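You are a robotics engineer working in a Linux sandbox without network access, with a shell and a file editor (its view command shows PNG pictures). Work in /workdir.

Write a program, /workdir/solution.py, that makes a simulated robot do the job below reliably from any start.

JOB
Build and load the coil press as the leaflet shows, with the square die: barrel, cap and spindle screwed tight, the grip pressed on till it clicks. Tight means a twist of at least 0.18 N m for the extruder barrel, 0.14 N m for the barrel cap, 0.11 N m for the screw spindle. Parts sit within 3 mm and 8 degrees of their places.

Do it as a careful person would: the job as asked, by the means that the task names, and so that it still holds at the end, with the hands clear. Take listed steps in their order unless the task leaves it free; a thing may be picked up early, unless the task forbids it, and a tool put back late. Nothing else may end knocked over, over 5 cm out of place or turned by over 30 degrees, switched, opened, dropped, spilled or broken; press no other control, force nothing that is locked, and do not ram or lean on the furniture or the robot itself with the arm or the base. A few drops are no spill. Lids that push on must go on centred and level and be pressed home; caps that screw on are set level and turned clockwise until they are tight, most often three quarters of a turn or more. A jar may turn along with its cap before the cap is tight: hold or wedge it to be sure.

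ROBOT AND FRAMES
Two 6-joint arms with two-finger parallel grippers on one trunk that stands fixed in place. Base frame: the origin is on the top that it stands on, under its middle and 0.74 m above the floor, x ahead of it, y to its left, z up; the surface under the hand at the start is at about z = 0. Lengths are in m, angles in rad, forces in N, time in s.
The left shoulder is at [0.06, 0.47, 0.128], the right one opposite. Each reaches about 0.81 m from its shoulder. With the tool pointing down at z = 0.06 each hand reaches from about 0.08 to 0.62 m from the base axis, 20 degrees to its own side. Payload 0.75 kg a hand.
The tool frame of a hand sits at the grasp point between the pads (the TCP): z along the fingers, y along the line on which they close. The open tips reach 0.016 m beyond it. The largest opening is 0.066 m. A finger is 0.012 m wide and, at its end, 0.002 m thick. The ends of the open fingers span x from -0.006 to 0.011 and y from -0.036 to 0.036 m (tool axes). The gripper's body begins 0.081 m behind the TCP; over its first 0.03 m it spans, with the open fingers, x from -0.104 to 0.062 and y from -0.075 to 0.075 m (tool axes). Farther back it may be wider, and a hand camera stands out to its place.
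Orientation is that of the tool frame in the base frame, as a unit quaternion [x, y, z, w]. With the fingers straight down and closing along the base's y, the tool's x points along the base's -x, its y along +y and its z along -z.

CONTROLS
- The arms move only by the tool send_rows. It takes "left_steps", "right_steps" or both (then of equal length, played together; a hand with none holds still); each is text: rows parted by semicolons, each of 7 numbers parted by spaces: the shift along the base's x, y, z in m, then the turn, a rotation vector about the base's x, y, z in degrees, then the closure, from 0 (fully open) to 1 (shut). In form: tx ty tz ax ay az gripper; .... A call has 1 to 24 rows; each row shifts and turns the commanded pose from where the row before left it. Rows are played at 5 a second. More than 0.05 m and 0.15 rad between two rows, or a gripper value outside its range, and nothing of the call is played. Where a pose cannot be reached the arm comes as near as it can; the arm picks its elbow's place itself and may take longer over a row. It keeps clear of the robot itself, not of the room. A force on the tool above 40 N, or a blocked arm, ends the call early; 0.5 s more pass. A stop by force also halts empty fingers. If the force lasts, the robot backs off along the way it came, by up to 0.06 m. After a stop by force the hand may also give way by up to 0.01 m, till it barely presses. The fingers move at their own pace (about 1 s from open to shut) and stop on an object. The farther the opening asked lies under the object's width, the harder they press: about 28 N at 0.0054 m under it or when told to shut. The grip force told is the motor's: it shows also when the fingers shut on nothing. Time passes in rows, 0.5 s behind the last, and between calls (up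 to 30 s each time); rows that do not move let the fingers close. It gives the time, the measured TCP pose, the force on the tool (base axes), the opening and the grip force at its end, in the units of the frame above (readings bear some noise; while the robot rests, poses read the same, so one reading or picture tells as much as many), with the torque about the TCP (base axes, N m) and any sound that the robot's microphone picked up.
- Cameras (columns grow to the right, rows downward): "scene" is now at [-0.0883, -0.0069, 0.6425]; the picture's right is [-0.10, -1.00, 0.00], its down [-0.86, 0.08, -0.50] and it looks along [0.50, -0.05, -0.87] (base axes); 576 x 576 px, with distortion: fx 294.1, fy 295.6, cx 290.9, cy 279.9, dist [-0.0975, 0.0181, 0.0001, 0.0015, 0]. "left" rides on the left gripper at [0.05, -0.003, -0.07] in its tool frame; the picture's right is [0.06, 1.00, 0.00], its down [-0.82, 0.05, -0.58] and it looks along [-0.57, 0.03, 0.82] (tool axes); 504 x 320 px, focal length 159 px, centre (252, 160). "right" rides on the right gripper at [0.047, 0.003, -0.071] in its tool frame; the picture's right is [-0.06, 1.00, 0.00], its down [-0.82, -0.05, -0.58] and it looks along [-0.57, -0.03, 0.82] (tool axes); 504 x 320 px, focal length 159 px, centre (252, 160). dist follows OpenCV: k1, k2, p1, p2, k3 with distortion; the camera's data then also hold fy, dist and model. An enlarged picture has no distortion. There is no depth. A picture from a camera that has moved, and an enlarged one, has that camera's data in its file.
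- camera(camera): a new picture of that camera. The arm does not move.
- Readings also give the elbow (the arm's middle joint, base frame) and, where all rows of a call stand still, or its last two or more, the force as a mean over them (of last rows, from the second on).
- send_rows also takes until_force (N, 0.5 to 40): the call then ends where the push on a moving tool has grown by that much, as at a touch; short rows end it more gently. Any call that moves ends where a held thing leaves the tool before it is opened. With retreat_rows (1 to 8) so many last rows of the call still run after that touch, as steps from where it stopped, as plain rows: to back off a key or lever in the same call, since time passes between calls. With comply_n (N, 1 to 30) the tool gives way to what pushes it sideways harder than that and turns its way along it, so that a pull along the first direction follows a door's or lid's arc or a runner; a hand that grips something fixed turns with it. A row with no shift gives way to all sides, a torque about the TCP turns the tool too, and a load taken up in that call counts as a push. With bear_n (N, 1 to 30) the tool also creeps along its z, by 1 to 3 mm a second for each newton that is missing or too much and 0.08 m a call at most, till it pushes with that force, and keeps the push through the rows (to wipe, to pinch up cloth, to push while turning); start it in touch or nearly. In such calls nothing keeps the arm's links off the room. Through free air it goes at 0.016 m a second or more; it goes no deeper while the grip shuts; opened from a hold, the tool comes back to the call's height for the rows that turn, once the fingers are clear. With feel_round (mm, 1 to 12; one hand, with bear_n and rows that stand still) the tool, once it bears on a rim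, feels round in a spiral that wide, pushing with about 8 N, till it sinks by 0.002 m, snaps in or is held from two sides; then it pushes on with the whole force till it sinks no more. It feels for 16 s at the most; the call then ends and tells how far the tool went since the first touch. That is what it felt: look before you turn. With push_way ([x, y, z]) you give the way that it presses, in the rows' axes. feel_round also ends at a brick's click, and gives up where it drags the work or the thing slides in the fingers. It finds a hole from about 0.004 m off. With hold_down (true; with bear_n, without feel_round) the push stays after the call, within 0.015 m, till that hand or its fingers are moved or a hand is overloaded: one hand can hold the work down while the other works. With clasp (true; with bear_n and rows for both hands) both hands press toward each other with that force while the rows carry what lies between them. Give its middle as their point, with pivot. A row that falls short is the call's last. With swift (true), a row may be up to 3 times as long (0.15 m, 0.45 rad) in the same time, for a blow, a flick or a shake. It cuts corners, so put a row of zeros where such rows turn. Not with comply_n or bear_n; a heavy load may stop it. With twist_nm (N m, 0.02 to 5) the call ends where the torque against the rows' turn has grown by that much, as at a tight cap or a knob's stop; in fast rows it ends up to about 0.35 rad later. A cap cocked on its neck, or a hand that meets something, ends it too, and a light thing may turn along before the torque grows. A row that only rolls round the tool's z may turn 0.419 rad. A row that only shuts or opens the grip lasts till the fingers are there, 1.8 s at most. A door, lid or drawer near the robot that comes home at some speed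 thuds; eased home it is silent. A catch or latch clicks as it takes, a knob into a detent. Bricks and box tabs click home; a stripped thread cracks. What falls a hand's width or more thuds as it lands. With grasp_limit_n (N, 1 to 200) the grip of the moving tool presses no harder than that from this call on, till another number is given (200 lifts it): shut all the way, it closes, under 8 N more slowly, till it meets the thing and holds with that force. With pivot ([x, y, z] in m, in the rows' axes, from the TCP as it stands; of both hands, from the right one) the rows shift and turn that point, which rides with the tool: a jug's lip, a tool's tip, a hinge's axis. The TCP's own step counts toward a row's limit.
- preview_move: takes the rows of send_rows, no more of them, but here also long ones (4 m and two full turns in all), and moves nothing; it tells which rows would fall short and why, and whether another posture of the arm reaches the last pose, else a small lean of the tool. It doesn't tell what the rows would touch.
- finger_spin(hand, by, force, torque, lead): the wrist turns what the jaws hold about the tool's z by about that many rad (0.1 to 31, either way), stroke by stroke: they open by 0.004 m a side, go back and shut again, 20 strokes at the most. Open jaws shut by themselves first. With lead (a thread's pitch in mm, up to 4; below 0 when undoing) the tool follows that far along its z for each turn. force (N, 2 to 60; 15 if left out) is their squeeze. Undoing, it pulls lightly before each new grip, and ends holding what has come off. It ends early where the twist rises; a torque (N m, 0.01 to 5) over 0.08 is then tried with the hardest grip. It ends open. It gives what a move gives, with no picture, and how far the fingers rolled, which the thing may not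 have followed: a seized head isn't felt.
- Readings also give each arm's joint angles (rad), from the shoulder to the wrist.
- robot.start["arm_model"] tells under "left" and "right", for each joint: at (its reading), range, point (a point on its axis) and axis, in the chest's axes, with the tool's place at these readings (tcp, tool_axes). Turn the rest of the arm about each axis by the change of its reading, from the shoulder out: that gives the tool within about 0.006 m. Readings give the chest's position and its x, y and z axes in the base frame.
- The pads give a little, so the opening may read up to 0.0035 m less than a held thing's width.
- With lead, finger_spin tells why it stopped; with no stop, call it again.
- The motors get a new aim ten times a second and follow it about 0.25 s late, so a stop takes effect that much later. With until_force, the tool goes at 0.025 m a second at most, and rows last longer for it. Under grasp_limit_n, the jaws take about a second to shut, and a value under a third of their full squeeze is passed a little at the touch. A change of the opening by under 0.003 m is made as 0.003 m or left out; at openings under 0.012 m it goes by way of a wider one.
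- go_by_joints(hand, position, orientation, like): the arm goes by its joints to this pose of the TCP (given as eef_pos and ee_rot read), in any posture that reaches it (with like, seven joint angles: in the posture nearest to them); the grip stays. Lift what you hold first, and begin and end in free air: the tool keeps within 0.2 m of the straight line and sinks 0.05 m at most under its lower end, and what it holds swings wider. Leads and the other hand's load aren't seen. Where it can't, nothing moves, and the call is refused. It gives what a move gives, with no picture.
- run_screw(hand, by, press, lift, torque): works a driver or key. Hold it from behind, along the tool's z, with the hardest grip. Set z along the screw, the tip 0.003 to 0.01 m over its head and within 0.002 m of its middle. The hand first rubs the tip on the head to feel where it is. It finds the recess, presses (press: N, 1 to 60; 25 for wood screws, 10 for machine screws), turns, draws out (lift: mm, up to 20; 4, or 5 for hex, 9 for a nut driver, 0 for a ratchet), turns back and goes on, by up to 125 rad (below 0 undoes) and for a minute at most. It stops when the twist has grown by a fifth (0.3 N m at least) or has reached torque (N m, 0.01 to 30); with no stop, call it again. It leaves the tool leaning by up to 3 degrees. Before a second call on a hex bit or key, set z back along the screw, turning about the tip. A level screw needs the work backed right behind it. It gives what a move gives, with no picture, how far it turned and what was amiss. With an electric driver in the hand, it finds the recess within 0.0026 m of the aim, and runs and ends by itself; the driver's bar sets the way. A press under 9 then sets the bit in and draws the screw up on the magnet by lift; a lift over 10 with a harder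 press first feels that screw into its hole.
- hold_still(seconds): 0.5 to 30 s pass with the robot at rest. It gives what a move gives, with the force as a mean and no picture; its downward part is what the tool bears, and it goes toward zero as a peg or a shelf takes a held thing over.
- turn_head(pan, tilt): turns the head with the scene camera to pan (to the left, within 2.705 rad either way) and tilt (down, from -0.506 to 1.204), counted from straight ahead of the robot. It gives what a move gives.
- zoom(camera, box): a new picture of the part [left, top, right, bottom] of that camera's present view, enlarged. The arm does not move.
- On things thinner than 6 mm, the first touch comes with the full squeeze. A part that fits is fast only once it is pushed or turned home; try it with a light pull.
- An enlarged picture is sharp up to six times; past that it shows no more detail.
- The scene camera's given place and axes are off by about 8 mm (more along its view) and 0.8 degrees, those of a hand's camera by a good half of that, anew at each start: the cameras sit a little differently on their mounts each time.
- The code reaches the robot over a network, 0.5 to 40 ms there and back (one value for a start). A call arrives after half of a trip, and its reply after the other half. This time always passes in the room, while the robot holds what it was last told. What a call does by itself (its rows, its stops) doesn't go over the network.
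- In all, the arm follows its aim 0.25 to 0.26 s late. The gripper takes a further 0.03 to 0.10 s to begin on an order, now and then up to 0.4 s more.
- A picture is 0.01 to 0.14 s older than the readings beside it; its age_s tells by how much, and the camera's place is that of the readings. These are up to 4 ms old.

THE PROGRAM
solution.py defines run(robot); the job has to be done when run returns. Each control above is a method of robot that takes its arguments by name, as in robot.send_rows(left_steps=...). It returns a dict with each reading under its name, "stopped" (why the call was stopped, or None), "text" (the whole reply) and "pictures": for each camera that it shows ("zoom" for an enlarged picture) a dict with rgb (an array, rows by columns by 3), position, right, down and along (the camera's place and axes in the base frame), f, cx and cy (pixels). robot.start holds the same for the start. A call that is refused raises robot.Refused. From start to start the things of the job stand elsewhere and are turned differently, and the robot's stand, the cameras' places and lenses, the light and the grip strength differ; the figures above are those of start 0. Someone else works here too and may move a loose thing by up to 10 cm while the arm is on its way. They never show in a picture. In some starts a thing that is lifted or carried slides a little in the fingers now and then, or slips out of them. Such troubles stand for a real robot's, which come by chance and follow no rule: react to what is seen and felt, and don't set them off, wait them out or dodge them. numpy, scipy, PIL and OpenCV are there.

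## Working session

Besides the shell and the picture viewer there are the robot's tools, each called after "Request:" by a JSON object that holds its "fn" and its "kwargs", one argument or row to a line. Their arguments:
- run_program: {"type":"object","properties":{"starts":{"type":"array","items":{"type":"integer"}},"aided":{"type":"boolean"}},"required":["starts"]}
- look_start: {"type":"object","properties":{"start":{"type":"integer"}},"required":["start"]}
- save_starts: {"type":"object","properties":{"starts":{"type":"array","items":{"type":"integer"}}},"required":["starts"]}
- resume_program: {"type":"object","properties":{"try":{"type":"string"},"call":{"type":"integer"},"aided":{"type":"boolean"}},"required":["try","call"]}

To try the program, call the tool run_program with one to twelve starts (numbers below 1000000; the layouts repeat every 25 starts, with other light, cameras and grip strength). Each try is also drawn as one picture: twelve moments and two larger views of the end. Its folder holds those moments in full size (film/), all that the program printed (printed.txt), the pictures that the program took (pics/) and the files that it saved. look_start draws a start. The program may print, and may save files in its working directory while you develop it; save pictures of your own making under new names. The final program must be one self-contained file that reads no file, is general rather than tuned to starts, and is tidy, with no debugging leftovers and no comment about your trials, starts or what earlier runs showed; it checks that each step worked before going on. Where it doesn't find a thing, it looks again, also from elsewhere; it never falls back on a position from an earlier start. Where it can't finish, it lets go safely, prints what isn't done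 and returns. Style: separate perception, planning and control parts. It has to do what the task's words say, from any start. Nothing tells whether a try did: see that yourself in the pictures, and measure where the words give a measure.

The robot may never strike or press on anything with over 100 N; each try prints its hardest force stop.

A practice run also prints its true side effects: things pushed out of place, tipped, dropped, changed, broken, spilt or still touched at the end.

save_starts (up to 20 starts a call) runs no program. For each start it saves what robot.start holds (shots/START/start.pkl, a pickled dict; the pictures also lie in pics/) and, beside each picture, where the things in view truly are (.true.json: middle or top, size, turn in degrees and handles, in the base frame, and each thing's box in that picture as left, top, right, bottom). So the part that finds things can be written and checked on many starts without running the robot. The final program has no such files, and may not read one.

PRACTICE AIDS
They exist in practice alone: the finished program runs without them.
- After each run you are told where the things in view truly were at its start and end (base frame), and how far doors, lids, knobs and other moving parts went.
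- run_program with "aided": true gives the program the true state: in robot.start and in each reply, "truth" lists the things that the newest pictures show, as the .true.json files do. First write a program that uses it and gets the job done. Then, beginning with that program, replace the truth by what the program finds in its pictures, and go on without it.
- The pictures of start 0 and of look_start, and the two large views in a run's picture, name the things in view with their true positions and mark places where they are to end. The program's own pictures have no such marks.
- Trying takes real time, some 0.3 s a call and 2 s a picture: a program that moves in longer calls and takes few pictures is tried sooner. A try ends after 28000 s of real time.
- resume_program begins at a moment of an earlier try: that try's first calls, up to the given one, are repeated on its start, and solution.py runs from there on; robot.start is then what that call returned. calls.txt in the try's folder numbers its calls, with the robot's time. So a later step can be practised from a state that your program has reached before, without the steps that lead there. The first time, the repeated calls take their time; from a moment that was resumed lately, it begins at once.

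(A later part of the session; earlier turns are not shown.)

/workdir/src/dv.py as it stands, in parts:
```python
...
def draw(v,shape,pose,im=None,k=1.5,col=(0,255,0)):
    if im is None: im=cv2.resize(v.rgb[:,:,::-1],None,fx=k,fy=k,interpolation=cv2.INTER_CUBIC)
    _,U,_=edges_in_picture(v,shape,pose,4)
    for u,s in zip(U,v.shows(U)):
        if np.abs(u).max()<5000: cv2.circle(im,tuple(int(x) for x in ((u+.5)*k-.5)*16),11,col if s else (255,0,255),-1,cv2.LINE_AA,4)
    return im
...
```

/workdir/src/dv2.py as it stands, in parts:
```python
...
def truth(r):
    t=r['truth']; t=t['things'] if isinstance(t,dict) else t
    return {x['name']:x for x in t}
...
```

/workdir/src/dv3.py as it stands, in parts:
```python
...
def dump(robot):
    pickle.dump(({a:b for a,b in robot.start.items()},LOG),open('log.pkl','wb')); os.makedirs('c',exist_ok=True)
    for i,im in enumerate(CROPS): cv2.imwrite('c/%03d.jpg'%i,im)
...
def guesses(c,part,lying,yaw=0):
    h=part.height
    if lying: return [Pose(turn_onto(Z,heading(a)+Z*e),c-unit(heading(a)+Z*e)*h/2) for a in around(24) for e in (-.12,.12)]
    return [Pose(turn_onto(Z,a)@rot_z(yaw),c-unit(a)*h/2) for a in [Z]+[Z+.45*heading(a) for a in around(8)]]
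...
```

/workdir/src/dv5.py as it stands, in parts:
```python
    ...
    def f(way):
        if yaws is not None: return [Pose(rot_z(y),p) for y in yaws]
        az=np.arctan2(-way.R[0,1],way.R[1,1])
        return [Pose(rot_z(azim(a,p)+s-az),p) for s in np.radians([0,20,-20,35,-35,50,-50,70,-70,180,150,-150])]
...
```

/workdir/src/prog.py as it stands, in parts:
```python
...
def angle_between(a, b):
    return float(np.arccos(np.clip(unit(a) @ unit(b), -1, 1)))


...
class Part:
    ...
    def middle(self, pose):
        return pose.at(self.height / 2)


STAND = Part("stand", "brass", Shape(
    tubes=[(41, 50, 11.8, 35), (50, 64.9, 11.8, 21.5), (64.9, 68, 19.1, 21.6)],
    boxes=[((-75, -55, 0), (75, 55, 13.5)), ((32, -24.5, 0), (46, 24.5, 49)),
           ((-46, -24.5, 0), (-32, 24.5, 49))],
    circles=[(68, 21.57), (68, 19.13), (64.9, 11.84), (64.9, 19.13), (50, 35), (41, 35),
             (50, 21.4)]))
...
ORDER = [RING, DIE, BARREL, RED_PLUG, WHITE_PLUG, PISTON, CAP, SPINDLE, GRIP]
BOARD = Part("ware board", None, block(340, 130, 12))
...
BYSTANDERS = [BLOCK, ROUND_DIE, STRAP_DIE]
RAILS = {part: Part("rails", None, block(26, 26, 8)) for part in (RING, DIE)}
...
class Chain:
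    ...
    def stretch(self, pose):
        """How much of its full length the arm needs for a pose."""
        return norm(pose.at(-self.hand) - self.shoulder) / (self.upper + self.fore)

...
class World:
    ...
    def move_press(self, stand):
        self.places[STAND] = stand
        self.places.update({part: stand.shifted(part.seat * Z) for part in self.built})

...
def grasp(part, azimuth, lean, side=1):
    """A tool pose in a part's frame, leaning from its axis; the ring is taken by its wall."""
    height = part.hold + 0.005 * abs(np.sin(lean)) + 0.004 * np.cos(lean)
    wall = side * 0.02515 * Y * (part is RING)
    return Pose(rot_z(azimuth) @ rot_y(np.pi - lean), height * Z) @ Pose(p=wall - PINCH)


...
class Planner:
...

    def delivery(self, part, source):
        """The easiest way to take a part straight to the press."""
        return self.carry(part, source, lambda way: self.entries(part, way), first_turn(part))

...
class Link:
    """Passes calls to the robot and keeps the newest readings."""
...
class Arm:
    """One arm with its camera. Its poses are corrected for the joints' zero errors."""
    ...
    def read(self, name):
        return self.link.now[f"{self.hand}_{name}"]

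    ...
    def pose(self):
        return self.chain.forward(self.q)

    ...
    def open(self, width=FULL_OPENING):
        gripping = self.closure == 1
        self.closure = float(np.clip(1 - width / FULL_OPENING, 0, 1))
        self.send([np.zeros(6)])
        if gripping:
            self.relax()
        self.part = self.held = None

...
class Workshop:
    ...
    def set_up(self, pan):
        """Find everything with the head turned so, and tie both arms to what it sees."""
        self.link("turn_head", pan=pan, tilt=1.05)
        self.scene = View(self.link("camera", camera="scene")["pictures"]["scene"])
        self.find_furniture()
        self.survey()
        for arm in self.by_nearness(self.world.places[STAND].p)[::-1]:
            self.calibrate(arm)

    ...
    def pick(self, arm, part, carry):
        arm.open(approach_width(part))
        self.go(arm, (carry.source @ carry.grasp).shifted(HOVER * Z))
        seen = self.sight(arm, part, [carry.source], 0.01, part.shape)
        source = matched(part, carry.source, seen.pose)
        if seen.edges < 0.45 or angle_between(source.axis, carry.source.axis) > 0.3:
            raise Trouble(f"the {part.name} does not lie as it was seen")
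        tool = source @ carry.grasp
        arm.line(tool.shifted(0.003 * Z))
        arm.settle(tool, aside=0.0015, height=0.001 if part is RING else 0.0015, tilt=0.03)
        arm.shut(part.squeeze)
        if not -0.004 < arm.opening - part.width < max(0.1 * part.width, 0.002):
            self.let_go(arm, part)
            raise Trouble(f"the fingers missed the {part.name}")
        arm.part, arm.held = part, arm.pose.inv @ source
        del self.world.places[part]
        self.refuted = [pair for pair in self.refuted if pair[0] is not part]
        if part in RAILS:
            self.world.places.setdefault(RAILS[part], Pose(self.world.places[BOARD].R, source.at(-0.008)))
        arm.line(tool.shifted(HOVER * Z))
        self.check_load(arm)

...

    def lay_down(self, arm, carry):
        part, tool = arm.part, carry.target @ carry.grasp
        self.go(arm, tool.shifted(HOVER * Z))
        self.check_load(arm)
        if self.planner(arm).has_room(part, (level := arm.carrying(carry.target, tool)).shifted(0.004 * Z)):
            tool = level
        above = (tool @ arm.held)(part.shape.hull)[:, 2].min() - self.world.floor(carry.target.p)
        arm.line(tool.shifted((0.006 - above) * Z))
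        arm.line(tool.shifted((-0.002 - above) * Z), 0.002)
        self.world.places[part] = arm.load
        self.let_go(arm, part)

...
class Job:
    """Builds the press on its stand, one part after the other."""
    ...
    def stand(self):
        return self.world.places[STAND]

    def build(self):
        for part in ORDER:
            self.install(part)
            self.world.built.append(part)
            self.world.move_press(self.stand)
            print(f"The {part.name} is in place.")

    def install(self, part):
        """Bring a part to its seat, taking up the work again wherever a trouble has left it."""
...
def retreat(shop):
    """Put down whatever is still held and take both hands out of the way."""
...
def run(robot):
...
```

```bash
cd /workdir && cat src/dv.py src/dv3.py src/dv4.py src/dv5.py; sed -n 1,40p src/dv2.py; cat solution.py; cat lg.py cr.py build.py
```

```text
"""Practice helpers."""
import pickle,glob,json,time,sys,os
from prog import *
np.set_printoptions(precision=2, suppress=True, linewidth=200)
def draw(v,shape,pose,im=None,k=1.5,col=(0,255,0)):
    if im is None: im=cv2.resize(v.rgb[:,:,::-1],None,fx=k,fy=k,interpolation=cv2.INTER_CUBIC)
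    _,U,_=edges_in_picture(v,shape,pose,4)
    for u,s in zip(U,v.shows(U)):
        if np.abs(u).max()<5000: cv2.circle(im,tuple(int(x) for x in ((u+.5)*k-.5)*16),11,col if s else (255,0,255),-1,cv2.LINE_AA,4)
    return im
def crop(v,shape,pose,size=380,txt=''):
    u=v.project(pose(shape.hull)); c=(u.max(0)+u.min(0))/2; k=float(np.clip(size/(np.ptp(u,axis=0).max()*1.25),0.7,5))
    im=draw(v,shape,pose,k=k); im=cv2.getRectSubPix(im,(size,size),tuple(float(x) for x in np.clip(c*k,0,np.array(im.shape[1::-1])-1)))
    cv2.putText(im,txt,(3,13),0,0.42,(0,255,255),1,cv2.LINE_AA); return im
def mont(ims,nc,f='view/a.png'):
    ims=list(ims)
    while len(ims)%nc: ims.append(ims[0]*0)
    cv2.imwrite('/workdir/'+f,np.vstack([np.hstack(ims[i:i+nc]) for i in range(0,len(ims),nc)]))
def dims(views,poses,make,prm,free,colour=None):
    """Fit shape dimensions and poses together."""
    from scipy.optimize import least_squares
    prm=dict(prm); mk=lambda x:make(type('o',(),{**prm,**dict(zip(free,x))})); x=np.array([prm[k] for k in free],float); K=len(x)
    for sig in (4,3,3,2,2,1.5,1.5,1.2,1.2):
        A=np.zeros((K+6*len(views),)*2); b=np.zeros(len(A)); sh=mk(x)
        for i,(v,P) in enumerate(zip(views,poses)):
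            W,u,n=edges_in_picture(v,sh,P,3); d,w=v.nearest_edges(u,n,sig); w=w*v.shows(u)/(1+(d/(.5*sig))**2)
            z=(W-v.pose.p)@v.pose.R; G=np.c_[n,-(n*z[:,:2]).sum(1)/z[:,2]]*v.f/z[:,2:]@v.pose.R.T
            L=P.inv(W); r=np.hypot(L[:,0],L[:,1]); J=np.zeros((len(W),len(A)))
            for j in range(K):
                s2=mk(x+np.eye(K)[j]); dL=np.zeros_like(L)
                for (z0,r0),(z1,r1) in zip(sh.circles,s2.circles):
                    m=(abs(L[:,2]-z0)<1e-6)&(abs(r-r0)<1e-6); dL[m]=np.c_[L[m,:2]*(r1/r0-1),np.full(m.sum(),z1-z0)]
                for (z0,z1,r0),(_,_,r1) in zip(sh.flanks,s2.flanks):
                    m=(L[:,2]>z0+1e-6)&(L[:,2]<z1-1e-6)&(abs(r-r0)<1e-6); dL[m,:2]=L[m,:2]*(r1/r0-1)
                J[:,j]=(G*(dL@P.R.T)).sum(1)
            J[:,K+6*i:K+6*i+6]=np.c_[G,np.cross(W-P.p,G)]; A+=J.T@(J*w[:,None]); b+=J.T@(w*d)
        s=np.linalg.solve(A+np.diag([3.]*K+([1e4]*3+[1e2]*3)*len(views)),b); x=x+s[:K]
        poses=[Pose(rot(s[K+6*i+3:K+6*i+6])@P.R,P.p+s[K+6*i:K+6*i+3]) for i,P in enumerate(poses)]
    return {k:round(float(a),2) for k,a in zip(free,x)},mk(x),poses
"""Practice wrappers round prog."""
from dv import *
import prog
from dv2 import truth
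LOG=[]; CROPS=[]
_call=Link.__call__
def call(s,control,**k):
    r=_call(s,control,**k); LOG.append((control,k,{a:b for a,b in r.items() if a not in('pictures','truth')})); return r
Link.__call__=call
_locate=prog.locate; NAMES={id(p.shape):p.name for p in vars(prog).values() if isinstance(p,Part)}
def locate2(view,shape,colour,*a,**k):
    s=_locate(view,shape,colour,*a,**k)
    im=draw(view,shape,s.pose,k=320/view.rgb.shape[0]); im=cv2.copyMakeBorder(im,0,0,0,504-im.shape[1],0)
    cv2.putText(im,'%d #%d %s e%.2f c%.2f s%.2f'%(len(CROPS),len(LOG),NAMES.get(id(shape),''),s.edges,s.colour,s.all_round),(3,13),0,0.45,(0,255,255),1,cv2.LINE_AA); CROPS.append(im); return s
prog.locate=locate2
def dump(robot):
    pickle.dump(({a:b for a,b in robot.start.items()},LOG),open('log.pkl','wb')); os.makedirs('c',exist_ok=True)
    for i,im in enumerate(CROPS): cv2.imwrite('c/%03d.jpg'%i,im)
LEAF=LEAFLET
def from_truth(w,T):
    def flat(n,z=None):
        t=T[n]; return Pose(rot_z(np.radians(t['yaw'])),[*t['centre'][:2],t['foot_top_z'][0] if z is None else z])
    w.world.places[STAND]=flat('extruder stand'); B=w.world.places[BOARD]=flat('coil press ware board'); w.world.places[BLOCK]=B@Pose(p=[.275,.072,.012])
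    w.world.places[LEAF]=flat('coil press leaflet'); w.world.places[MAST]=Pose(p=[0,0,0])
    for p in ORDER:
        t=T[p.name]; w.world.places[p]=Pose(rot_z(np.radians(t['yaw'])),np.array(t['centre'])-Z*p.height/2)
def start(robot,mounts=None):
    w=Workshop(robot)
    for a in w.arms: a.mount,e=find_mount(View(a.lens,a.mount),a.opening)
    from_truth(w,truth(robot.start)); return w
def show(a,tag=''):
    P=a.pose; print(tag,a.hand[0],'t',a.link.now['t'],P.p*1000,np.degrees(P.axis[:2]),'F',a.read('wrist_force'),'M',a.read('moment'),'op',a.opening,a.read('finger_force'),a.link.now['stopped'] or '')
def guesses(c,part,lying,yaw=0):
    h=part.height
    if lying: return [Pose(turn_onto(Z,heading(a)+Z*e),c-unit(heading(a)+Z*e)*h/2) for a in around(24) for e in (-.12,.12)]
    return [Pose(turn_onto(Z,a)@rot_z(yaw),c-unit(a)*h/2) for a in [Z]+[Z+.45*heading(a) for a in around(8)]]
def axial(pose,z,R0):
    R=turn_onto(R0[:,2],-pose.axis)@R0
    return Pose(R,pose.at(z)-R@PINCH)
def pick_axial(w,a,part,roll=0,flat=True):
    p=w.world.places[part]; c=p.at(part.height/2); w.go(a,w.planner(a).viewpoints(c)[0]); a.open()
    p=w.sight(a,part,guesses(c,part,False,p.yaw),.025).pose
    if flat: p=Pose(rot_z(p.yaw),p.at(part.height)-Z*part.height)
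    G=axial(p,part.hold,a.chain.facing(c,0,roll).R); U=G.shifted(-G.axis*(part.height-part.hold+.012)); w.go(a,U); a.settle(U,.002)
    p=w.sight(a,part,[p],.006,tilt_sd=.01 if flat else .2).pose; G=axial(p,part.hold,G.R); a.settle(G,.0008); print(part.name,'off',G.inv(a.pose(PINCH))*1000-PINCH*1000,p.p*1000)
    a.shut(part.squeeze); show(a,'shut'); a.held=a.pose.inv@p; a.part=part; del w.world.places[part]
    a.line(a.pose.shifted(Z*.04)); inhand(w,a)
def inhand(w,a):
    s=w.sight(a,a.part,[a.pose@a.held],.004); h2=a.pose.inv@s.pose; print('held',a.held.p*1000,a.held.axis,h2.p*1000,h2.axis,a.opening,round(s.edges,2)); a.held=h2
def align(a,goal,keep_yaw=False,R0=None):
    part=(a.pose if R0 is None else Pose(R0))@a.held
    R=goal.R@part.R.T if keep_yaw else turn_onto(part.axis,goal.axis)
    return Pose(R@part.R,goal.p)@a.held.inv
def peek(w,a,rim,target=STAND,back=.04):
    S=w.world.places[STAND]; G=align(a,S@Pose(p=[0,0,rim+.02]),R0=a.chain.facing(S.p).R); G=G.shifted(-G.R[:,0]*back); w.go(a,G)
    Pp=w.world.places[target]; s=w.sight(a,target,[Pp],.008,tilt_sd=.005); print('peek',(s.pose.p-Pp.p)*1000,s.pose.axis,round(s.edges,2))
    top=target.height; return Pose(S.R,s.pose.at(top)-Z*((Pp.p-S.p)[2]+top))
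def lower(w,a,S,rim,to,yaw=False):
    if yaw: S=S@Pose(rot_z(round(((a.pose@a.held).yaw-S.yaw)/(np.pi/2))*np.pi/2))
    G=align(a,S@Pose(p=[0,0,rim]),yaw); a.settle(G.shifted(Z*.018),.002); a.settle(G.shifted(Z*.004),.0005,a.held.p); print('off',(a.pose(a.held.p)-G(a.held.p))*1000)
    G2=G.shifted(Z*(to-rim)); a.line(G2,.002); show(a,'down'); print('off',(a.pose(a.held.p)-G2(a.held.p))*1000)
def leave(w,a,S,up=.03):
    part=a.part; p=a.pose@a.held; a.open(min(a.opening+.014,.066)); a.line(a.pose.shifted(Z*up)); a.open()
    s=w.sight(a,part,[Pose(p.R,S.at(part.seat))],.006); r=S.inv@s.pose; print('rel',r.p*1000,r.axis,np.degrees(r.yaw).round(1),round(s.edges,2)); w.world.places[part]=s.pose
"""Mechanics experiments with a leaning tool."""
from dv3 import *
import dv3, copyreg
ALL={p.name:p for m in (prog,dv3) for p in vars(m).values() if isinstance(p,Part)}
def getpart(n): return ALL[{'board':'ware board','block':'wooden block','mast':'camera mast'}.get(n,n)]
copyreg.pickle(Part,lambda p:(getpart,(p.name,)))
def save(w,tag):
    r=w.link.robot; w.link.robot=None; n=getattr(w,'base',0)+len(LOG); w.calls=n
    pickle.dump(w,open('/workdir/exp/ck_%s.pkl'%tag,'wb')); w.link.robot=r; print('checkpoint',tag,'call',n)
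def load(robot,tag):
    w=pickle.load(open('/workdir/exp/ck_%s.pkl'%tag,'rb')); w.link.robot=robot; w.base=w.calls; return w
def gpose(part,pose,lean,az,hold=None):
    h=(part.hold if hold is None else hold)+.005*abs(np.sin(lean))+.004*np.cos(lean)
    return pose@Pose(rot_z(az)@rot_y(np.pi-lean),h*Z)@Pose(p=-PINCH)
def azim(a,p): d=p-a.chain.shoulder; return np.arctan2(d[1],d[0])
def off(a,G,pt=PINCH,tag='off'): print(tag,(a.pose(pt)-G(pt))*1000,np.degrees(rotvec(a.pose.R@G.R.T)),'n',len(LOG))
def snap(a,pts,m=.01):
    v=a.look(pts,m); im=cv2.copyMakeBorder(v.rgb[:,:,::-1].copy(),0,0,0,0,0); cv2.putText(im,'%d #%d'%(len(CROPS),len(LOG)),(3,13),0,0.45,(0,255,255),1,cv2.LINE_AA); CROPS.append(im)
def find(w,a,part,lying=False):
    p=w.world.places[part]; c=p.at(part.height/2); w.go(a,w.planner(a).viewpoints(c,(.085,.13))[0]); a.open()
    s=w.sight(a,part,guesses(c,part,lying,p.yaw),.025); w.world.places[part]=s.pose; print(part.name,s.pose.p*1000,s.pose.axis,round(s.edges,2)); return s.pose
def grab(w,a,part,G,sq=None,lift=.04):
    p=w.world.places[part]; U=G.shifted(-G.axis*.04); w.go(a,U); a.line(G.shifted(-G.axis*.003)); a.settle(G,aside=.0012,height=.0012); off(a,G)
    a.open(.0548) if part is RING else a.shut(sq or part.squeeze)
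    show(a,'shut'); a.held=a.pose.inv@p; a.part=part; del w.world.places[part]
    a.line(a.pose.shifted(Z*lift)); show(a,'up'); inhand(w,a)
def over(a,S,z,az):
    """Tool pose that holds the part upright with its foot z over the stand's foot, heading az."""
    R=turn_onto(a.held.axis,Z); R=rot_z(az-np.arctan2(R[1,2],R[0,2]))@R
    return Pose(R,S.at(z)-R@a.held.p)
def look_at(w,a,target=STAND):
    S=w.world.places[STAND]; Pp=w.world.places[target]; s=w.sight(a,target,[Pp],.008,tilt_sd=.005); top=target.height
    S2=Pose(S.R,s.pose.at(top)-Z*((Pp.p-S.p)[2]+top)); print('peek',(S2.p-S.p)*1000,round(s.edges,2)); return S2
def put(w,a,S,rim,to,az,push=3):
    G=over(a,S,rim+.003,az); w.go(a,G.shifted(Z*.025)); inhand(w,a); G=over(a,S,rim+.003,az); a.line(G,.006); a.settle(G,a.held.p,.0006,.002); off(a,G,a.held.p)
    G=over(a,S,to,az); a.line(G,.002,force=0*Z); off(a,G,a.held.p,'down'); show(a); a.line(G,force=-push*Z); off(a,G,a.held.p,'push'); show(a); return G
def letgo(w,a,S):
    part=a.part; p=a.pose@a.held; a.open(min(a.opening+.014,.066)); a.line(a.pose.shifted(Z*.03-.01*a.pose.axis)); a.open()
    s=w.sight(a,part,[Pose(p.R,S.at(part.seat)),p],.006); r=S.inv@s.pose; print('rel',r.p*1000,r.axis,np.degrees(r.yaw).round(1),round(s.edges,2)); w.world.places[part]=s.pose
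def feel(a,n=8,r=4):
    rep=a.link('send_rows',**{a.hand+'_steps':';'.join(['0 0 0 0 0 0 %.3f'%a.closure]*2)},bear_n=n,feel_round=r,push_way=[0,0,-1]); a.relax()
    print([l for l in rep['text'].split('\n') if not l.startswith(('left','right','chest','head'))]); show(a,'felt')
"""Mechanics experiments with the carry planner."""
from dv4 import *
def attitudes(part,c,yaw=0):
    g=guesses(c,part,False,yaw) if part not in (BARREL,SPINDLE) else []
    return g+(guesses(c,part,True) if part not in (RING,DIE,CAP,GRIP) else [])
def find2(w,a,part,c=None):
    p=w.world.places[part]; c=part.middle(p) if c is None else np.array(c); w.go(a,w.planner(a).viewpoints(c,(.085,.13,.18))[0]); a.open()
    s=w.sight(a,part,attitudes(part,c,p.yaw),.03); w.world.places[part]=s.pose; print(part.name,s.pose.p*1000,s.pose.axis,round(s.edges,2)); return s.pose
def upright(a,p,yaws=None):
    def f(way):
        if yaws is not None: return [Pose(rot_z(y),p) for y in yaws]
        az=np.arctan2(-way.R[0,1],way.R[1,1])
        return [Pose(rot_z(azim(a,p)+s-az),p) for s in np.radians([0,20,-20,35,-35,50,-50,70,-70,180,150,-150])]
    return f
def pick(w,a,part,c):
    tool=c.source@c.grasp; a.open(approach_width(part)); w.go(a,tool.shifted(Z*HOVER))
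    p=w.sight(a,part,[c.source],.006).pose; m0=part.middle(c.source); m=part.middle(p); ax=Z if p.axis[2]>.995 else p.axis
    p=c.source.turned(turn_onto(c.source.axis,ax),m0).shifted(m-m0); print('refine',(m-m0)*1000,p.axis); G=p@c.grasp
    a.line(G.shifted(Z*.003)); a.settle(G,aside=.0012,height=.0012); off(a,G)
    a.shut(part.squeeze); show(a,'shut'); a.held=a.pose.inv@p; a.part=part; del w.world.places[part]
    a.line(a.pose.shifted(Z*HOVER)); inhand(w,a)
def target_shape(w,drawn):
    built=[STAND]+w.world.built; return stacked([(p.shape,p.seat) for p in drawn],[(p.shape,p.seat) for p in built if p not in drawn])
def aim(a,T):
    """tool pose holding the part upright at T.p with the tool heading as planned"""
    P=T@a.held.inv; return P
def peek2(w,a,G,drawn,top):
    S=w.world.places[STAND]; sh=target_shape(w,drawn); pl=w.planner(a); best=None; y=G.R[:,1]; f=np.cross(y,Z)
    for side,back,up in product((0,.03,-.03,.06,-.06),(0,.03,.06,-.03),(.02,.045)):
        t=G.shifted(side*y-back*f+up*Z)
        if a.chain.strain(t)==np.inf or pl.gap(a.chain.inverse(t))<.008: continue
        v=a.mask(a.outlook(t),t); W,u,_=edges_in_picture(v,sh,S,3); near=W[:,2]>S.p[2]+top-.005
        sc=v.shows(u).mean()+v.shows(u[near]).mean()-5*norm(t.p-G.p)
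        if not best or sc>best[0]: best=sc,t,(side,back,up)
    w.go(a,best[1]); s=w.sight(a,drawn[-1],[S],.008,sh,tilt_sd=.005); S2=Pose(S.R,s.pose.at(top)-Z*top); print('peek',best[2],(S2.p-S.p)*1000,round(s.edges,2),round(s.all_round,2))
    w.world.places[STAND]=S2; return S2
def taz(t): return np.arctan2(-t.R[0,1],t.R[1,1])
def over2(a,S,z,az):
    R=turn_onto(a.held.axis,Z); R=rot_z(az-np.arctan2(-R[0,1],R[1,1]))@R
    return Pose(R,S.at(z)-R@a.held.p)
def check(w,a,part,zs,yaw=0,**k):
    S=w.world.places[STAND]; sh=stacked([(part.shape,0)],[(p.shape,p.seat-zs[0]) for p in [STAND]+w.world.built if p is not part])
    s=w.sight(a,part,[Pose(rot_z(yaw),S.at(z)) for z in zs],0,sh,**k); r=S.inv@s.pose; print('rel',r.p*1000,r.axis,np.degrees(r.yaw).round(1),round(s.edges,2)); w.world.places[part]=s.pose; return s.pose
def txt(a): return [l for l in a.link.now['text'].split('\n') if not l.startswith(('left','right','chest','head','t:','stops so'))]
def tw(a,tag=''):
    P=a.pose; M=np.array(a.read('moment')); H=P@a.held if a.held else P; S=a.S
    print(tag,'az %.0f'%np.degrees(taz(P)),'foot',(H.p-S.p)*1000,'F',np.round(a.read('wrist_force')),'Mroll %.2f Mz %.2f'%(M@P.axis,M[2]),'op %.1f %.0f'%(a.opening*1000,a.read('finger_force')),a.link.now['stopped'] or '',txt(a) if txt(a) else '')
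def tru(a,*names):
    r=a.link('camera',camera='scene'); T={t['name']:t for t in (r['truth']['things'] if isinstance(r['truth'],dict) else r['truth'])}
    return ' | '.join('%s %s y%.0f t%.0f'%(n[-6:],np.round(np.array(T[n]['centre'])*1000,1),T[n]['yaw'],T[n]['tilt']) for n in names if n in T)
def stroke(w,a,part,z,lean,half,N,sink=.0005,push=2,mid=0):
    S=w.world.places[STAND]; az=azim(a,S.p)+mid; P=Pose(p=S.at(z)); g0=P@grasp(part,az+half,lean)
    cur=taz(a.pose); a.swing(P@grasp(part,cur,lean),S.p,az+half-cur,step=.13); a.settle(g0,aside=.0012,height=.002)
    a.shut(N); F0=np.array(a.read('moment'))@a.pose.axis; f=a.read('finger_force'); o=[]
    for i in range(3):
        st=a.swing(g0.turned(rot_z(-i*2*half/3),S.p),S.p,-2*half/3,sink/3,force=-push*Z); o.append('%.2f/%.2f'%(np.array(a.read('moment'))@a.pose.axis,a.read('moment')[2])+str(st or '')+str(txt(a) or ''))
    e=(a.pose(PINCH)-P@grasp(part,0,lean).__call__(PINCH) if 0 else a.pose(PINCH)-S.p)*1000
    a.part=part; a.open(min(part.width+.014,.066)); print('N',f,'M0 %.2f'%F0,*o,e,tru(a,part.name,'extruder stand'))
def loadview(f):
    j=json.load(open(f[:-4]+'.json')); j=dict(j); j['rgb']=cv2.imread(f)[:,:,::-1].copy(); return View(j)
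def trace(cls,name,f):
    o=getattr(cls,name)
    def g(s,*a,**k):
        t=time.time(); r=o(s,*a,**k); f(s,r,time.time()-t,*a,**k); return r
    setattr(cls,name,g)
def pp(P): return '%s%s'%(np.round(P.p*1000,1),np.round(P.axis,2))
trace(Workshop,'sight',lambda s,r,t,arm,part,*a,**k: print(' c%d #%d'%(len(CROPS)-1,len(LOG)),arm.hand[0],part.name[-8:],pp(r.pose),'e%.2f c%.2f s%.2f'%(r.edges,r.colour,r.all_round)))
trace(Workshop,'pick',lambda s,r,t,arm,part,c: print('pick',arm.hand[0],part.name,'cost %.1f lean %.0f tool'%(c.cost,np.degrees(np.arcsin(-c.grasp.R[2,0]))),np.round((c.source@c.grasp).axis,2),'held',pp(arm.held),'op',arm.opening,'->',pp(c.target)))
_f=prog.ferrying
def ferry2(*a):
    t=time.time(); r=_f(*a); print('ferry',a[2].hand,'%.1f s cost %.1f'%(time.time()-t,r.cost)); return r
prog.ferrying=ferry2
def tplace(w,part):
    r=w.link('camera',camera='scene'); T={t['name']:t for t in (r['truth']['things'] if isinstance(r['truth'],dict) else r['truth'])}
    w.world.places[part]=Pose(p=np.array(T[part.name]['centre'])-Z*part.height/2)
def tfetch(w,a,part):
    for i in range(3):
        try: return w.fetch(a,part)
        except Trouble as e:
            print('trouble',e); [w.park(b) for b in w.arms]; tplace(w,part)
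"""Experiment arm (practice only)."""
from dv import *
BAND=np.array([2.6,21,8,2,3,3.5])*1e-3
DOWN=np.diag([-1.,1,-1])
class Link:
    def __init__(s,robot): s.robot=robot; s.now=robot.start; s.log=[]
    def __call__(s,name,**k):
        r=getattr(s.robot,name)(**k); s.log.append((name,k,r))
        if 'left_eef_pos' in r: s.now=r
        return r
    def save(s): pickle.dump((s.robot.start,s.log),open('log.pkl','wb'))
def jac(c,q):
    e,w,T=c.links(q); B=rot_z(c.sense*q[0]); F=B@rot_y(q[1]+q[2])
    ax=[c.sense*Z,B[:,1],B[:,1],c.sense*F[:,2],(F@rot_z(c.sense*q[3]))[:,1],c.sense*T.axis]; pt=[c.shoulder,c.shoulder,e,w,w,w]
    return np.array([np.r_[np.cross(a,T.p-p),a] for a,p in zip(ax,pt)]).T
class XArm:
    def __init__(s,link,hand):
        s.link=link; s.hand=hand; s.chain=Chain(link.robot.start,hand); s.play=np.zeros(6); s.grip=0.; s.band=BAND*.85
    def read(s,k): return s.link.now[s.hand+'_'+k]
    @property
    def pose(s): return Pose(Rotation.from_quat(s.read('ee_rot')).as_matrix(),s.read('eef_pos'))
    @property
    def q(s): return s.chain.inverse(s.pose,np.array(s.read('joint angles'))[JOINTS])
    @property
    def tau(s): return jac(s.chain,s.q).T@np.r_[s.read('wrist_force'),s.read('moment')]
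    def show(s,tag=''):
        P=s.pose; print(tag,s.hand[0],'t',s.link.now['t'],P.p*1000,'ax',P.axis,'F',s.read('wrist_force'),'M',s.read('moment'),'op',s.read('opening'),s.read('finger_force'),s.link.now['stopped'])
    def send(s,rows,**k):
        for i in range(0,len(rows),24):
            r=s.link('send_rows',**{s.hand+'_steps':';'.join(' '.join('%.6f'%v for v in [*w[:3],*np.degrees(w[3:]),s.grip]) for w in rows[i:i+24])},**k)
            if r['stopped']: break
        return r
    def run(s,path,**k):
        q0=s.q; aims=[q0+s.play]; last=q0; play=s.play.copy()
        for q in path:
            mv=np.abs(q-last)>2e-4; play=np.where(mv,np.sign(q-last)*s.band,play); last=np.where(mv,q,last); aims.append(q+play)
        P=[s.chain.forward(a) for a in aims]; rows=[]
        for a,b in zip(P,P[1:]):
            w=np.r_[b.p-a.p,rotvec(b.R@a.R.T)]; n=int(max(norm(w[:3])/.045,norm(w[3:])/.14))+1; rows+=[w/n]*n
        r=s.send(rows,**k); s.play=np.clip(aims[-1]-s.q,-s.band,s.band) if not r['stopped'] else s.play*0
import sys; sys.path.insert(0,'/workdir/src')
from dv5 import *
def run(robot):
  try:
    w=load(robot,'gripon'); L,a=w.arms; job=Job(w,a); a.S=job.stand
    tool=a.carrying(Pose(p=job.stand.at(GRIP.seat)),a.pose)
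    a.line(tool,.002,force=-3*Z); tw(a); print(tru(a,GRIP.name))
    for f in (5,8,11,14,17,20,24):
        r=a.link('send_rows',right_steps=';'.join(['0 0 0 0 0 0 1']*8),bear_n=f,push_way=[0,0,-1]); tw(a,f); print(tru(a,GRIP.name))
    print(r['text']); print(r.keys())
    snap(a,job.stand.at(.22)[None],.04)
  finally: dump(robot)
import sys,pickle,glob,numpy as np
from scipy.spatial.transform import Rotation
np.set_printoptions(precision=1, suppress=True, linewidth=220)
d=sorted(glob.glob('/workdir/runs/%03d_*'%int(sys.argv[1])))[0]; h=sys.argv[2]; a,b=int(sys.argv[3]),int(sys.argv[4])
st,log=pickle.load(open(d+'/log.pkl','rb'))
for i,(n,k,r) in list(enumerate(log))[a:b]:
    if 'left_eef_pos' not in r: print(i,n); continue
    rows=k.get(h+'_steps'); s=''
    if rows: W=np.array([[float(x) for x in w.split()] for w in rows.split(';')]); s='%d %s g%.2f'%(len(W),W[:,:6].sum(0)*[1e3,1e3,1e3,1,1,1],W[-1,6])
    elif n=='send_rows': s='other'
    R=Rotation.from_quat(r[h+'_ee_rot']).as_matrix()
    print(i,n[:6],'t%.1f'%r['t'],s,{x:y for x,y in k.items() if 'steps' not in x and x!='hand'} or '','->',np.array(r[h+'_eef_pos'])*1e3,np.degrees(R[:2,2]),'F',np.round(r[h+'_wrist_force']).astype(int),'op %.1f %.0f'%(r[h+'_opening']*1e3,r[h+'_finger_force']),(r['stopped'] or '')[:90])
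import sys,glob,cv2,numpy as np
d=sorted(glob.glob('/workdir/runs/%s'%(sys.argv[1] if '_' in sys.argv[1] else '%03d_*'%int(sys.argv[1]))))[0]
F=sorted(glob.glob(d+'/c/*.jpg')); idx=[]
for a in sys.argv[2:]:
    idx+=list(range(len(F)))[slice(*[int(x) if x else None for x in a.split(':')])] if ':' in a else [int(a)]
ims=[cv2.imread(F[i]) for i in idx]; nc=3 if len(ims)<=9 else 4
if nc==4: ims=[cv2.resize(i,None,fx=.75,fy=.75,interpolation=cv2.INTER_AREA) for i in ims]
ims+=[ims[0]*0]*(-len(ims)%nc); cv2.imwrite('/workdir/view/a.png',np.vstack([np.hstack(ims[j:j+nc]) for j in range(0,len(ims),nc)])); print(len(F))
import glob,sys
src=''.join(open(f).read() for f in sorted(glob.glob('/workdir/src/p[0-9]_*.py')))
open('/workdir/src/prog.py','w').write(src)
if len(sys.argv)>1: open('/workdir/solution.py','w').write(src)
```

```bash
cd /workdir && cat > src/dw.py <<'EOF'
"""Practice wrapper round prog: traces to a file, crops, checkpoints."""
from dv import *
import prog, copyreg, traceback, builtins
S=type('S',(),dict(n=0,crops=0,shop=None,truth={},t=0.,t0=time.time(),f=None,log=[]))
def say(*a):
    if S.f is None: S.f=open('trace.txt','a',buffering=1)
    builtins.print('#%d t%.0f'%(S.n,S.t),*a,file=S.f)
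def pr(*a):
    say('>>',*a); builtins.print('#%d'%S.n,*a)
prog.print=pr
def tdict(r):
    t=r.get('truth')
    if t is None: return {}
    return {x['name']:x for x in (t['things'] if isinstance(t,dict) else t)}
_call=Link.__call__
def call(s,control,**k):
    try: r=_call(s,control,**k)
    finally: S.n+=1
    S.t=r.get('t',S.t); S.truth.update(tdict(r)); S.fresh=tdict(r)
    S.log.append((control,k,{a:b for a,b in r.items() if a not in('pictures','truth')}))
    if r.get('stopped'): say('STOP',r['stopped'][:160])
    if control=='send_rows':
        h=[l for l in r['text'].split('\n') if 'heard' in l or 'short' in l]
        if h: say('TEXT',h)
    return r
Link.__call__=call
STATIC={**{p.name:p for p in vars(prog).values() if isinstance(p,Part)},**{'rails '+k.name:p for k,p in RAILS.items()}}
def getpart(n): return STATIC[n]
def mkpart(d): return Part(**d)
def redpart(p):
    for k,v in STATIC.items():
        if v is p: return getpart,(k,)
    return mkpart,(dict(vars(p)),)
copyreg.pickle(Part,redpart)
def save(w,tag):
    r=w.link.robot; w.link.robot=None; w.calls=S.n
    pickle.dump(w,open('ck_%s.pkl'%tag,'wb')); w.link.robot=r; say('checkpoint',tag,'call',S.n)
def load(robot,path):
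    w=pickle.load(open(path,'rb')); w.link.robot=robot; S.n=w.calls; S.shop=w; return w
def trace(cls,name,f,before=None):
    o=getattr(cls,name)
    def g(s,*a,**k):
        if before: before(s,*a,**k)
        t=time.process_time(); r=o(s,*a,**k)
        if f: f(s,r,time.process_time()-t,*a,**k)
        return r
    setattr(cls,name,g)
def mm(p): return '[%s]'%' '.join('%.1f'%(1000*v) for v in p)
def pp(P): return mm(P.p)+'(%.2f %.2f %.2f)'%tuple(P.axis)
def tr(name):
    t=getattr(S,'fresh',{}).get(name)
    if not t: return ''
    s=S.truth.get('extruder stand'); 
    rel=np.array(t['centre'])-[*s['centre'][:2],s['foot_top_z'][0]] if s and 'foot_top_z' in s else np.array(t['centre'])
    return 'TRUE mid-stand %s y%.0f t%.0f'%(mm(rel),t['yaw'],t['tilt'])
def keep(im,txt):
    os.makedirs('c',exist_ok=True)
    if im.shape[1]<504: im=cv2.copyMakeBorder(im,0,0,0,504-im.shape[1],0)
    cv2.putText(im,'%d #%d %s'%(S.crops,S.n,txt),(3,13),0,0.45,(0,255,255),1,cv2.LINE_AA); cv2.imwrite('c/%03d.jpg'%S.crops,im); S.crops+=1
_look=Arm.look
def look(s,*a,**k):
    S.view=_look(s,*a,**k); return S.view
Arm.look=look
def on_sight(s,r,t,arm,part,guesses,radius,shape=None,doubt=None):
    v=S.view; shape=shape or part.shape
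    os.makedirs('v',exist_ok=True)
    pickle.dump(dict(jpg=cv2.imencode('.png',v.rgb)[1],f=v.f,centre=v.centre,pose=v.pose,free=np.packbits(v.free),part=part,guesses=guesses,radius=radius,shape=shape,doubt=doubt,result=r),open('v/%03d.pkl'%S.crops,'wb'))
    st=s.world.places[STAND]
    say(' c%d'%S.crops,arm.hand[0],part.name[-12:],pp(r.pose),'e%.2f c%.2f s%.2f'%(r.edges,r.colour,r.score),'d',mm(part.middle(r.pose)-part.middle(guesses[0])),'%.1fs'%t,
        *(('mid-stand',mm(part.middle(r.pose)-st.p),tr(part.name)) if tr(part.name) else ()))
    keep(draw(v,shape,r.pose,k=320/v.rgb.shape[0]),'%s e%.2f c%.2f s%.2f'%(part.name,r.edges,r.colour,r.score))
trace(Workshop,'sight',on_sight)
def on_survey(s,r,t):
    for p,P in s.world.places.items():
        if p.name not in('cloths','camera mast','rails'): say('  place',p.name,pp(P),'yaw %.0f'%np.degrees(P.yaw))
    say('survey %.1fs'%t); v=S.table; im=v.rgb[:,:,::-1].copy(); im[v.free==0]=im[v.free==0]*.7
    for p,P in s.world.places.items():
        if p in ORDER+BYSTANDERS+[STAND,BOARD]: draw(v,p.shape,P,im,1)
    cv2.imwrite('survey%d.jpg'%S.n,im)
trace(Workshop,'survey',on_survey)
_over=prog.overhead
def over(*a,**k):
    S.table=_over(*a,**k); return S.table
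prog.overhead=over
trace(Workshop,'calibrate',lambda s,r,t,arm: say('calibrated',arm.hand,np.degrees(arm.offsets),mm(arm.shift)))
trace(Workshop,'pick',lambda s,r,t,arm,part,c: say('picked held',pp(arm.held),'op',arm.opening),
      lambda s,arm,part,c: say('PICK',arm.hand[0],part.name,'cost %.1f lean %.0f tool'%(c.cost,np.degrees(np.arcsin(-c.grasp.R[2,0]))),np.round((c.source@c.grasp).axis,2),'->',pp(c.target)))
trace(Workshop,'check_load',lambda s,r,t,arm: say('held',pp(arm.held),'op',arm.opening))
trace(Workshop,'lay_down',None,lambda s,arm,c: say('LAY',arm.hand[0],arm.part.name,pp(c.target)))
trace(Workshop,'search',None,lambda s,part: say('SEARCH',part.name))
trace(Workshop,'set_up',lambda s,r,t,pan: save(s,'setup'))
trace(Arm,'shut',lambda s,r,t,n: say('shut',n,'op %.1f F %.0f'%(s.opening*1000,s.read('finger_force'))) if not S.quiet else 0)
S.quiet=False
def on_lead(s,r,t,arm,part,level,trim): say('led in',mm(arm.load.p-s.stand.p),'tilt %.2f'%angle_between(arm.load.axis,Z),'F',np.round(arm.read('wrist_force')),'op %.1f'%(arm.opening*1000))
trace(Job,'lead_in',on_lead,lambda s,arm,part,level,trim: say('LEAD',arm.hand[0],part.name,'lean %.0f'%np.degrees(angle_between(level.axis,-Z)),'stretch %.2f'%arm.chain.stretch(level),mm(trim)))
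trace(Job,'inspect',lambda s,r,t,arm,part,*a,**k: say('  on press',pp(r.pose),'yaw %.0f'%np.degrees(r.pose.yaw)))
def b_stroke(*a): S.quiet=True
def on_stroke(s,r,t,arm,part,start,angle,lead,squeeze,push):
    S.quiet=False; L=[x[2] for x in S.log[-5:-2]]
    say('stroke %.0f deg N%.0f Mz'%(np.degrees(angle),squeeze),*['%.2f'%x[arm.hand+'_moment'][2] for x in L],'op %.1f F%.0f'%(L[0][arm.hand+'_opening']*1000,L[0][arm.hand+'_finger_force']))
trace(Job,'stroke',on_stroke,b_stroke)
trace(Job,'install',None,lambda s,part: (save(s.shop,str(ORDER.index(part))),say('=====',part.name,'wall %.0f'%(time.time()-S.t0))))
trace(Planner,'delivery',lambda s,r,t,part,src: say('  delivery',s.arm.hand[0],'cost %.1f %.1fs'%(r.cost,t)) if not S.quiet else 0)
_f=prog.ferrying
def ferry2(*a):
    t=time.process_time(); S.quiet=True; r=_f(*a); S.quiet=False; say('  ferry',a[2].hand,'%.1f s cost %.1f'%(time.process_time()-t,r.cost)); return r
prog.ferrying=ferry2
trace(Workshop,'__init__',lambda s,r,t,robot: setattr(S,'shop',s))
def guarded(f):
    try: f()
    except Exception:
        say(traceback.format_exc()); builtins.print(traceback.format_exc()[-900:])
    finally:
        say('end wall %.0f'%(time.time()-S.t0)); pickle.dump(({},S.log),open('log.pkl','wb'))
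def full(robot): guarded(lambda: prog.run(robot))
def resume(robot,path,upto=9):
    def go():
        w=load(robot,path); keep_all=list(ORDER); job=Job(w)
        try:
            for part in ORDER[len(w.world.built):upto]:
                job.install(part); w.world.built.append(part); w.world.move_press(job.stand); pr('The',part.name,'is in place.')
        except Trouble as e: pr('Stopped',e)
        save(w,'end')
        if upto==9: retreat(w)
    guarded(go)
EOF
cat > mk.sh <<'EOF'
#!/bin/bash
# mk.sh            -> dev wrapper for a full run;  mk.sh RUN TAG [upto] -> resume wrapper
cd /workdir; python build.py
if [ -z "$1" ]; then
printf "import sys; sys.path.insert(0,'/workdir/src')\nimport dw\ndef run(robot): dw.full(robot)\n" > solution.py
else
d=$(ls -d /workdir/runs/$1* | head -1)
printf "import sys; sys.path.insert(0,'/workdir/src')\nimport dw\ndef run(robot): dw.resume(robot,'$d/ck_$2.pkl',${3:-9})\n" > solution.py
basename $d; grep "checkpoint $2 " $d/trace.txt
fi
EOF
chmod +x mk.sh; ./mk.sh; cd src && python -c "import dw"
```

```text
(no output)
```

Request:
{"fn": "run_program", "kwargs": {
  "starts": [0],
  "aided": true
}}

```text
start 0: the program ran to its end; ended at 819 s after 440 calls; force stops 0; side effects: none; picture: runs/046_start0/film.png
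truly, at the start (base frame, m): extruder stand middle [0.53, -0.075, 0.046], turned 90.0 degrees; sealing ring middle [0.49, -0.345, 0.023], turned 90.0 degrees; square die middle [0.58, -0.295, 0.023], turned 90.0 degrees; terracotta clay plug middle [0.366, 0.052, 0.018], turned -136.0 degrees; white clay plug middle [0.351, 0.12, 0.016], turned 93.0 degrees; extruder piston middle [0.573, 0.119, 0.022], turned -99.0 degrees; extruder barrel middle [0.436, -0.255, 0.037], turned -52.0 degrees; barrel cap middle [0.395, -0.042, 0.023], turned 157.0 degrees; screw spindle middle [0.446, 0.288, 0.012], turned 10.0 degrees; black hand grip middle [0.549, 0.27, 0.021], turned 152.0 degrees; coil press leaflet middle [0.207, -0.02, 0.133], turned 91.0 degrees; coil press ware board middle [0.51, -0.075, 0.02], turned 90.0 degrees; strap die middle [0.58, -0.225, 0.023], turned 90.0 degrees; teal t-shirt middle [0.382, 0.415, 0.035], its own corners (two of the hem, then the upper outer ends) [[0.462, 0.409, 0.002], [0.383, 0.389, 0.001], [0.364, 0.513, 0.001], [0.442, 0.342, 0.003]], the middle of its top edge [0.289, 0.467, 0.002], 18% lying open; round die middle [0.58, -0.365, 0.023], turned 90.0 degrees; blue towel middle [0.323, -0.541, 0.019], its own corners [[0.266, -0.623, 0.001], [0.216, -0.476, 0.002], [0.312, -0.466, 0.029], [0.437, -0.581, 0.001]], 25% lying open
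truly, at the end (base frame, m): extruder stand middle [0.526, -0.077, 0.046], turned 90.0 degrees; sealing ring middle [0.527, -0.079, 0.065], turned -149.0 degrees; terracotta clay plug middle [0.366, 0.052, 0.017], turned -137.0 degrees; white clay plug middle [0.351, 0.12, 0.016], turned 93.0 degrees; extruder piston middle [0.573, 0.119, 0.022], turned -99.0 degrees; extruder barrel middle [0.526, -0.077, 0.122], turned 121.0 degrees; barrel cap middle [0.395, -0.042, 0.023], turned 157.0 degrees; screw spindle middle [0.446, 0.288, 0.012], turned 10.0 degrees; black hand grip middle [0.549, 0.27, 0.021], turned 152.0 degrees; blue towel middle [0.323, -0.541, 0.019], its own corners [[0.266, -0.623, 0.001], [0.216, -0.476, 0.002], [0.312, -0.466, 0.029], [0.437, -0.581, 0.001]], 25% lying open; teal t-shirt middle [0.382, 0.415, 0.035], its own corners (two of the hem, then the upper outer ends) [[0.462, 0.409, 0.002], [0.383, 0.389, 0.001], [0.364, 0.513, 0.001], [0.442, 0.342, 0.003]], the middle of its top edge [0.289, 0.467, 0.002], 18% lying open; folded teal t-shirt middle [0.545, 0.668, 0.031], turned 91.0 degrees; folded teal t-shirt middle [0.537, 0.663, 0.01], turned 89.0 degrees; round die middle [0.58, -0.365, 0.023], turned 90.0 degrees
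#81 The sealing ring stayed on the rim.
#101 The sealing ring stayed on the rim.
#121 The sealing ring stayed on the rim.
#136 The sealing ring stayed on the rim.
#155 The sealing ring stayed on the rim.
#165 Trouble: the sealing ring would not go in.
#190 The sealing ring stayed on the rim.
#202 The sealing ring stayed on the rim.
#218 The sealing ring stayed on the rim.
#238 The sealing ring stayed on the rim.
#258 The sealing ring stayed on the rim.
#268 Trouble: the sealing ring would not go in.
#295 The sealing ring stayed on the rim.
#313 The sealing ring stayed on the rim.
#334 The sealing ring is in place.
#361 The square die is in place.
#386 The extruder barrel stayed on the rim.
#411 Trouble: the right arm has no free way.
#414 Trouble: the right arm has no free way.
#417 Trouble: the right arm has no free way.
#420 Trouble: the right arm has no free way.
#423 Trouble: the right arm has no free way.
#426 Trouble: the right arm has no free way.
#429 Trouble: the right arm has no free way.
#432 Trouble: the right arm has no free way.
#435 Trouble: the right arm has no free way.
#438 Trouble: the right arm has no free way.
#438 Stopped: the extruder barrel could not be built in. Not built in: extruder barrel, terracotta clay plug, white clay plug, extruder piston, barrel cap, screw spindle, black hand grip.
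```

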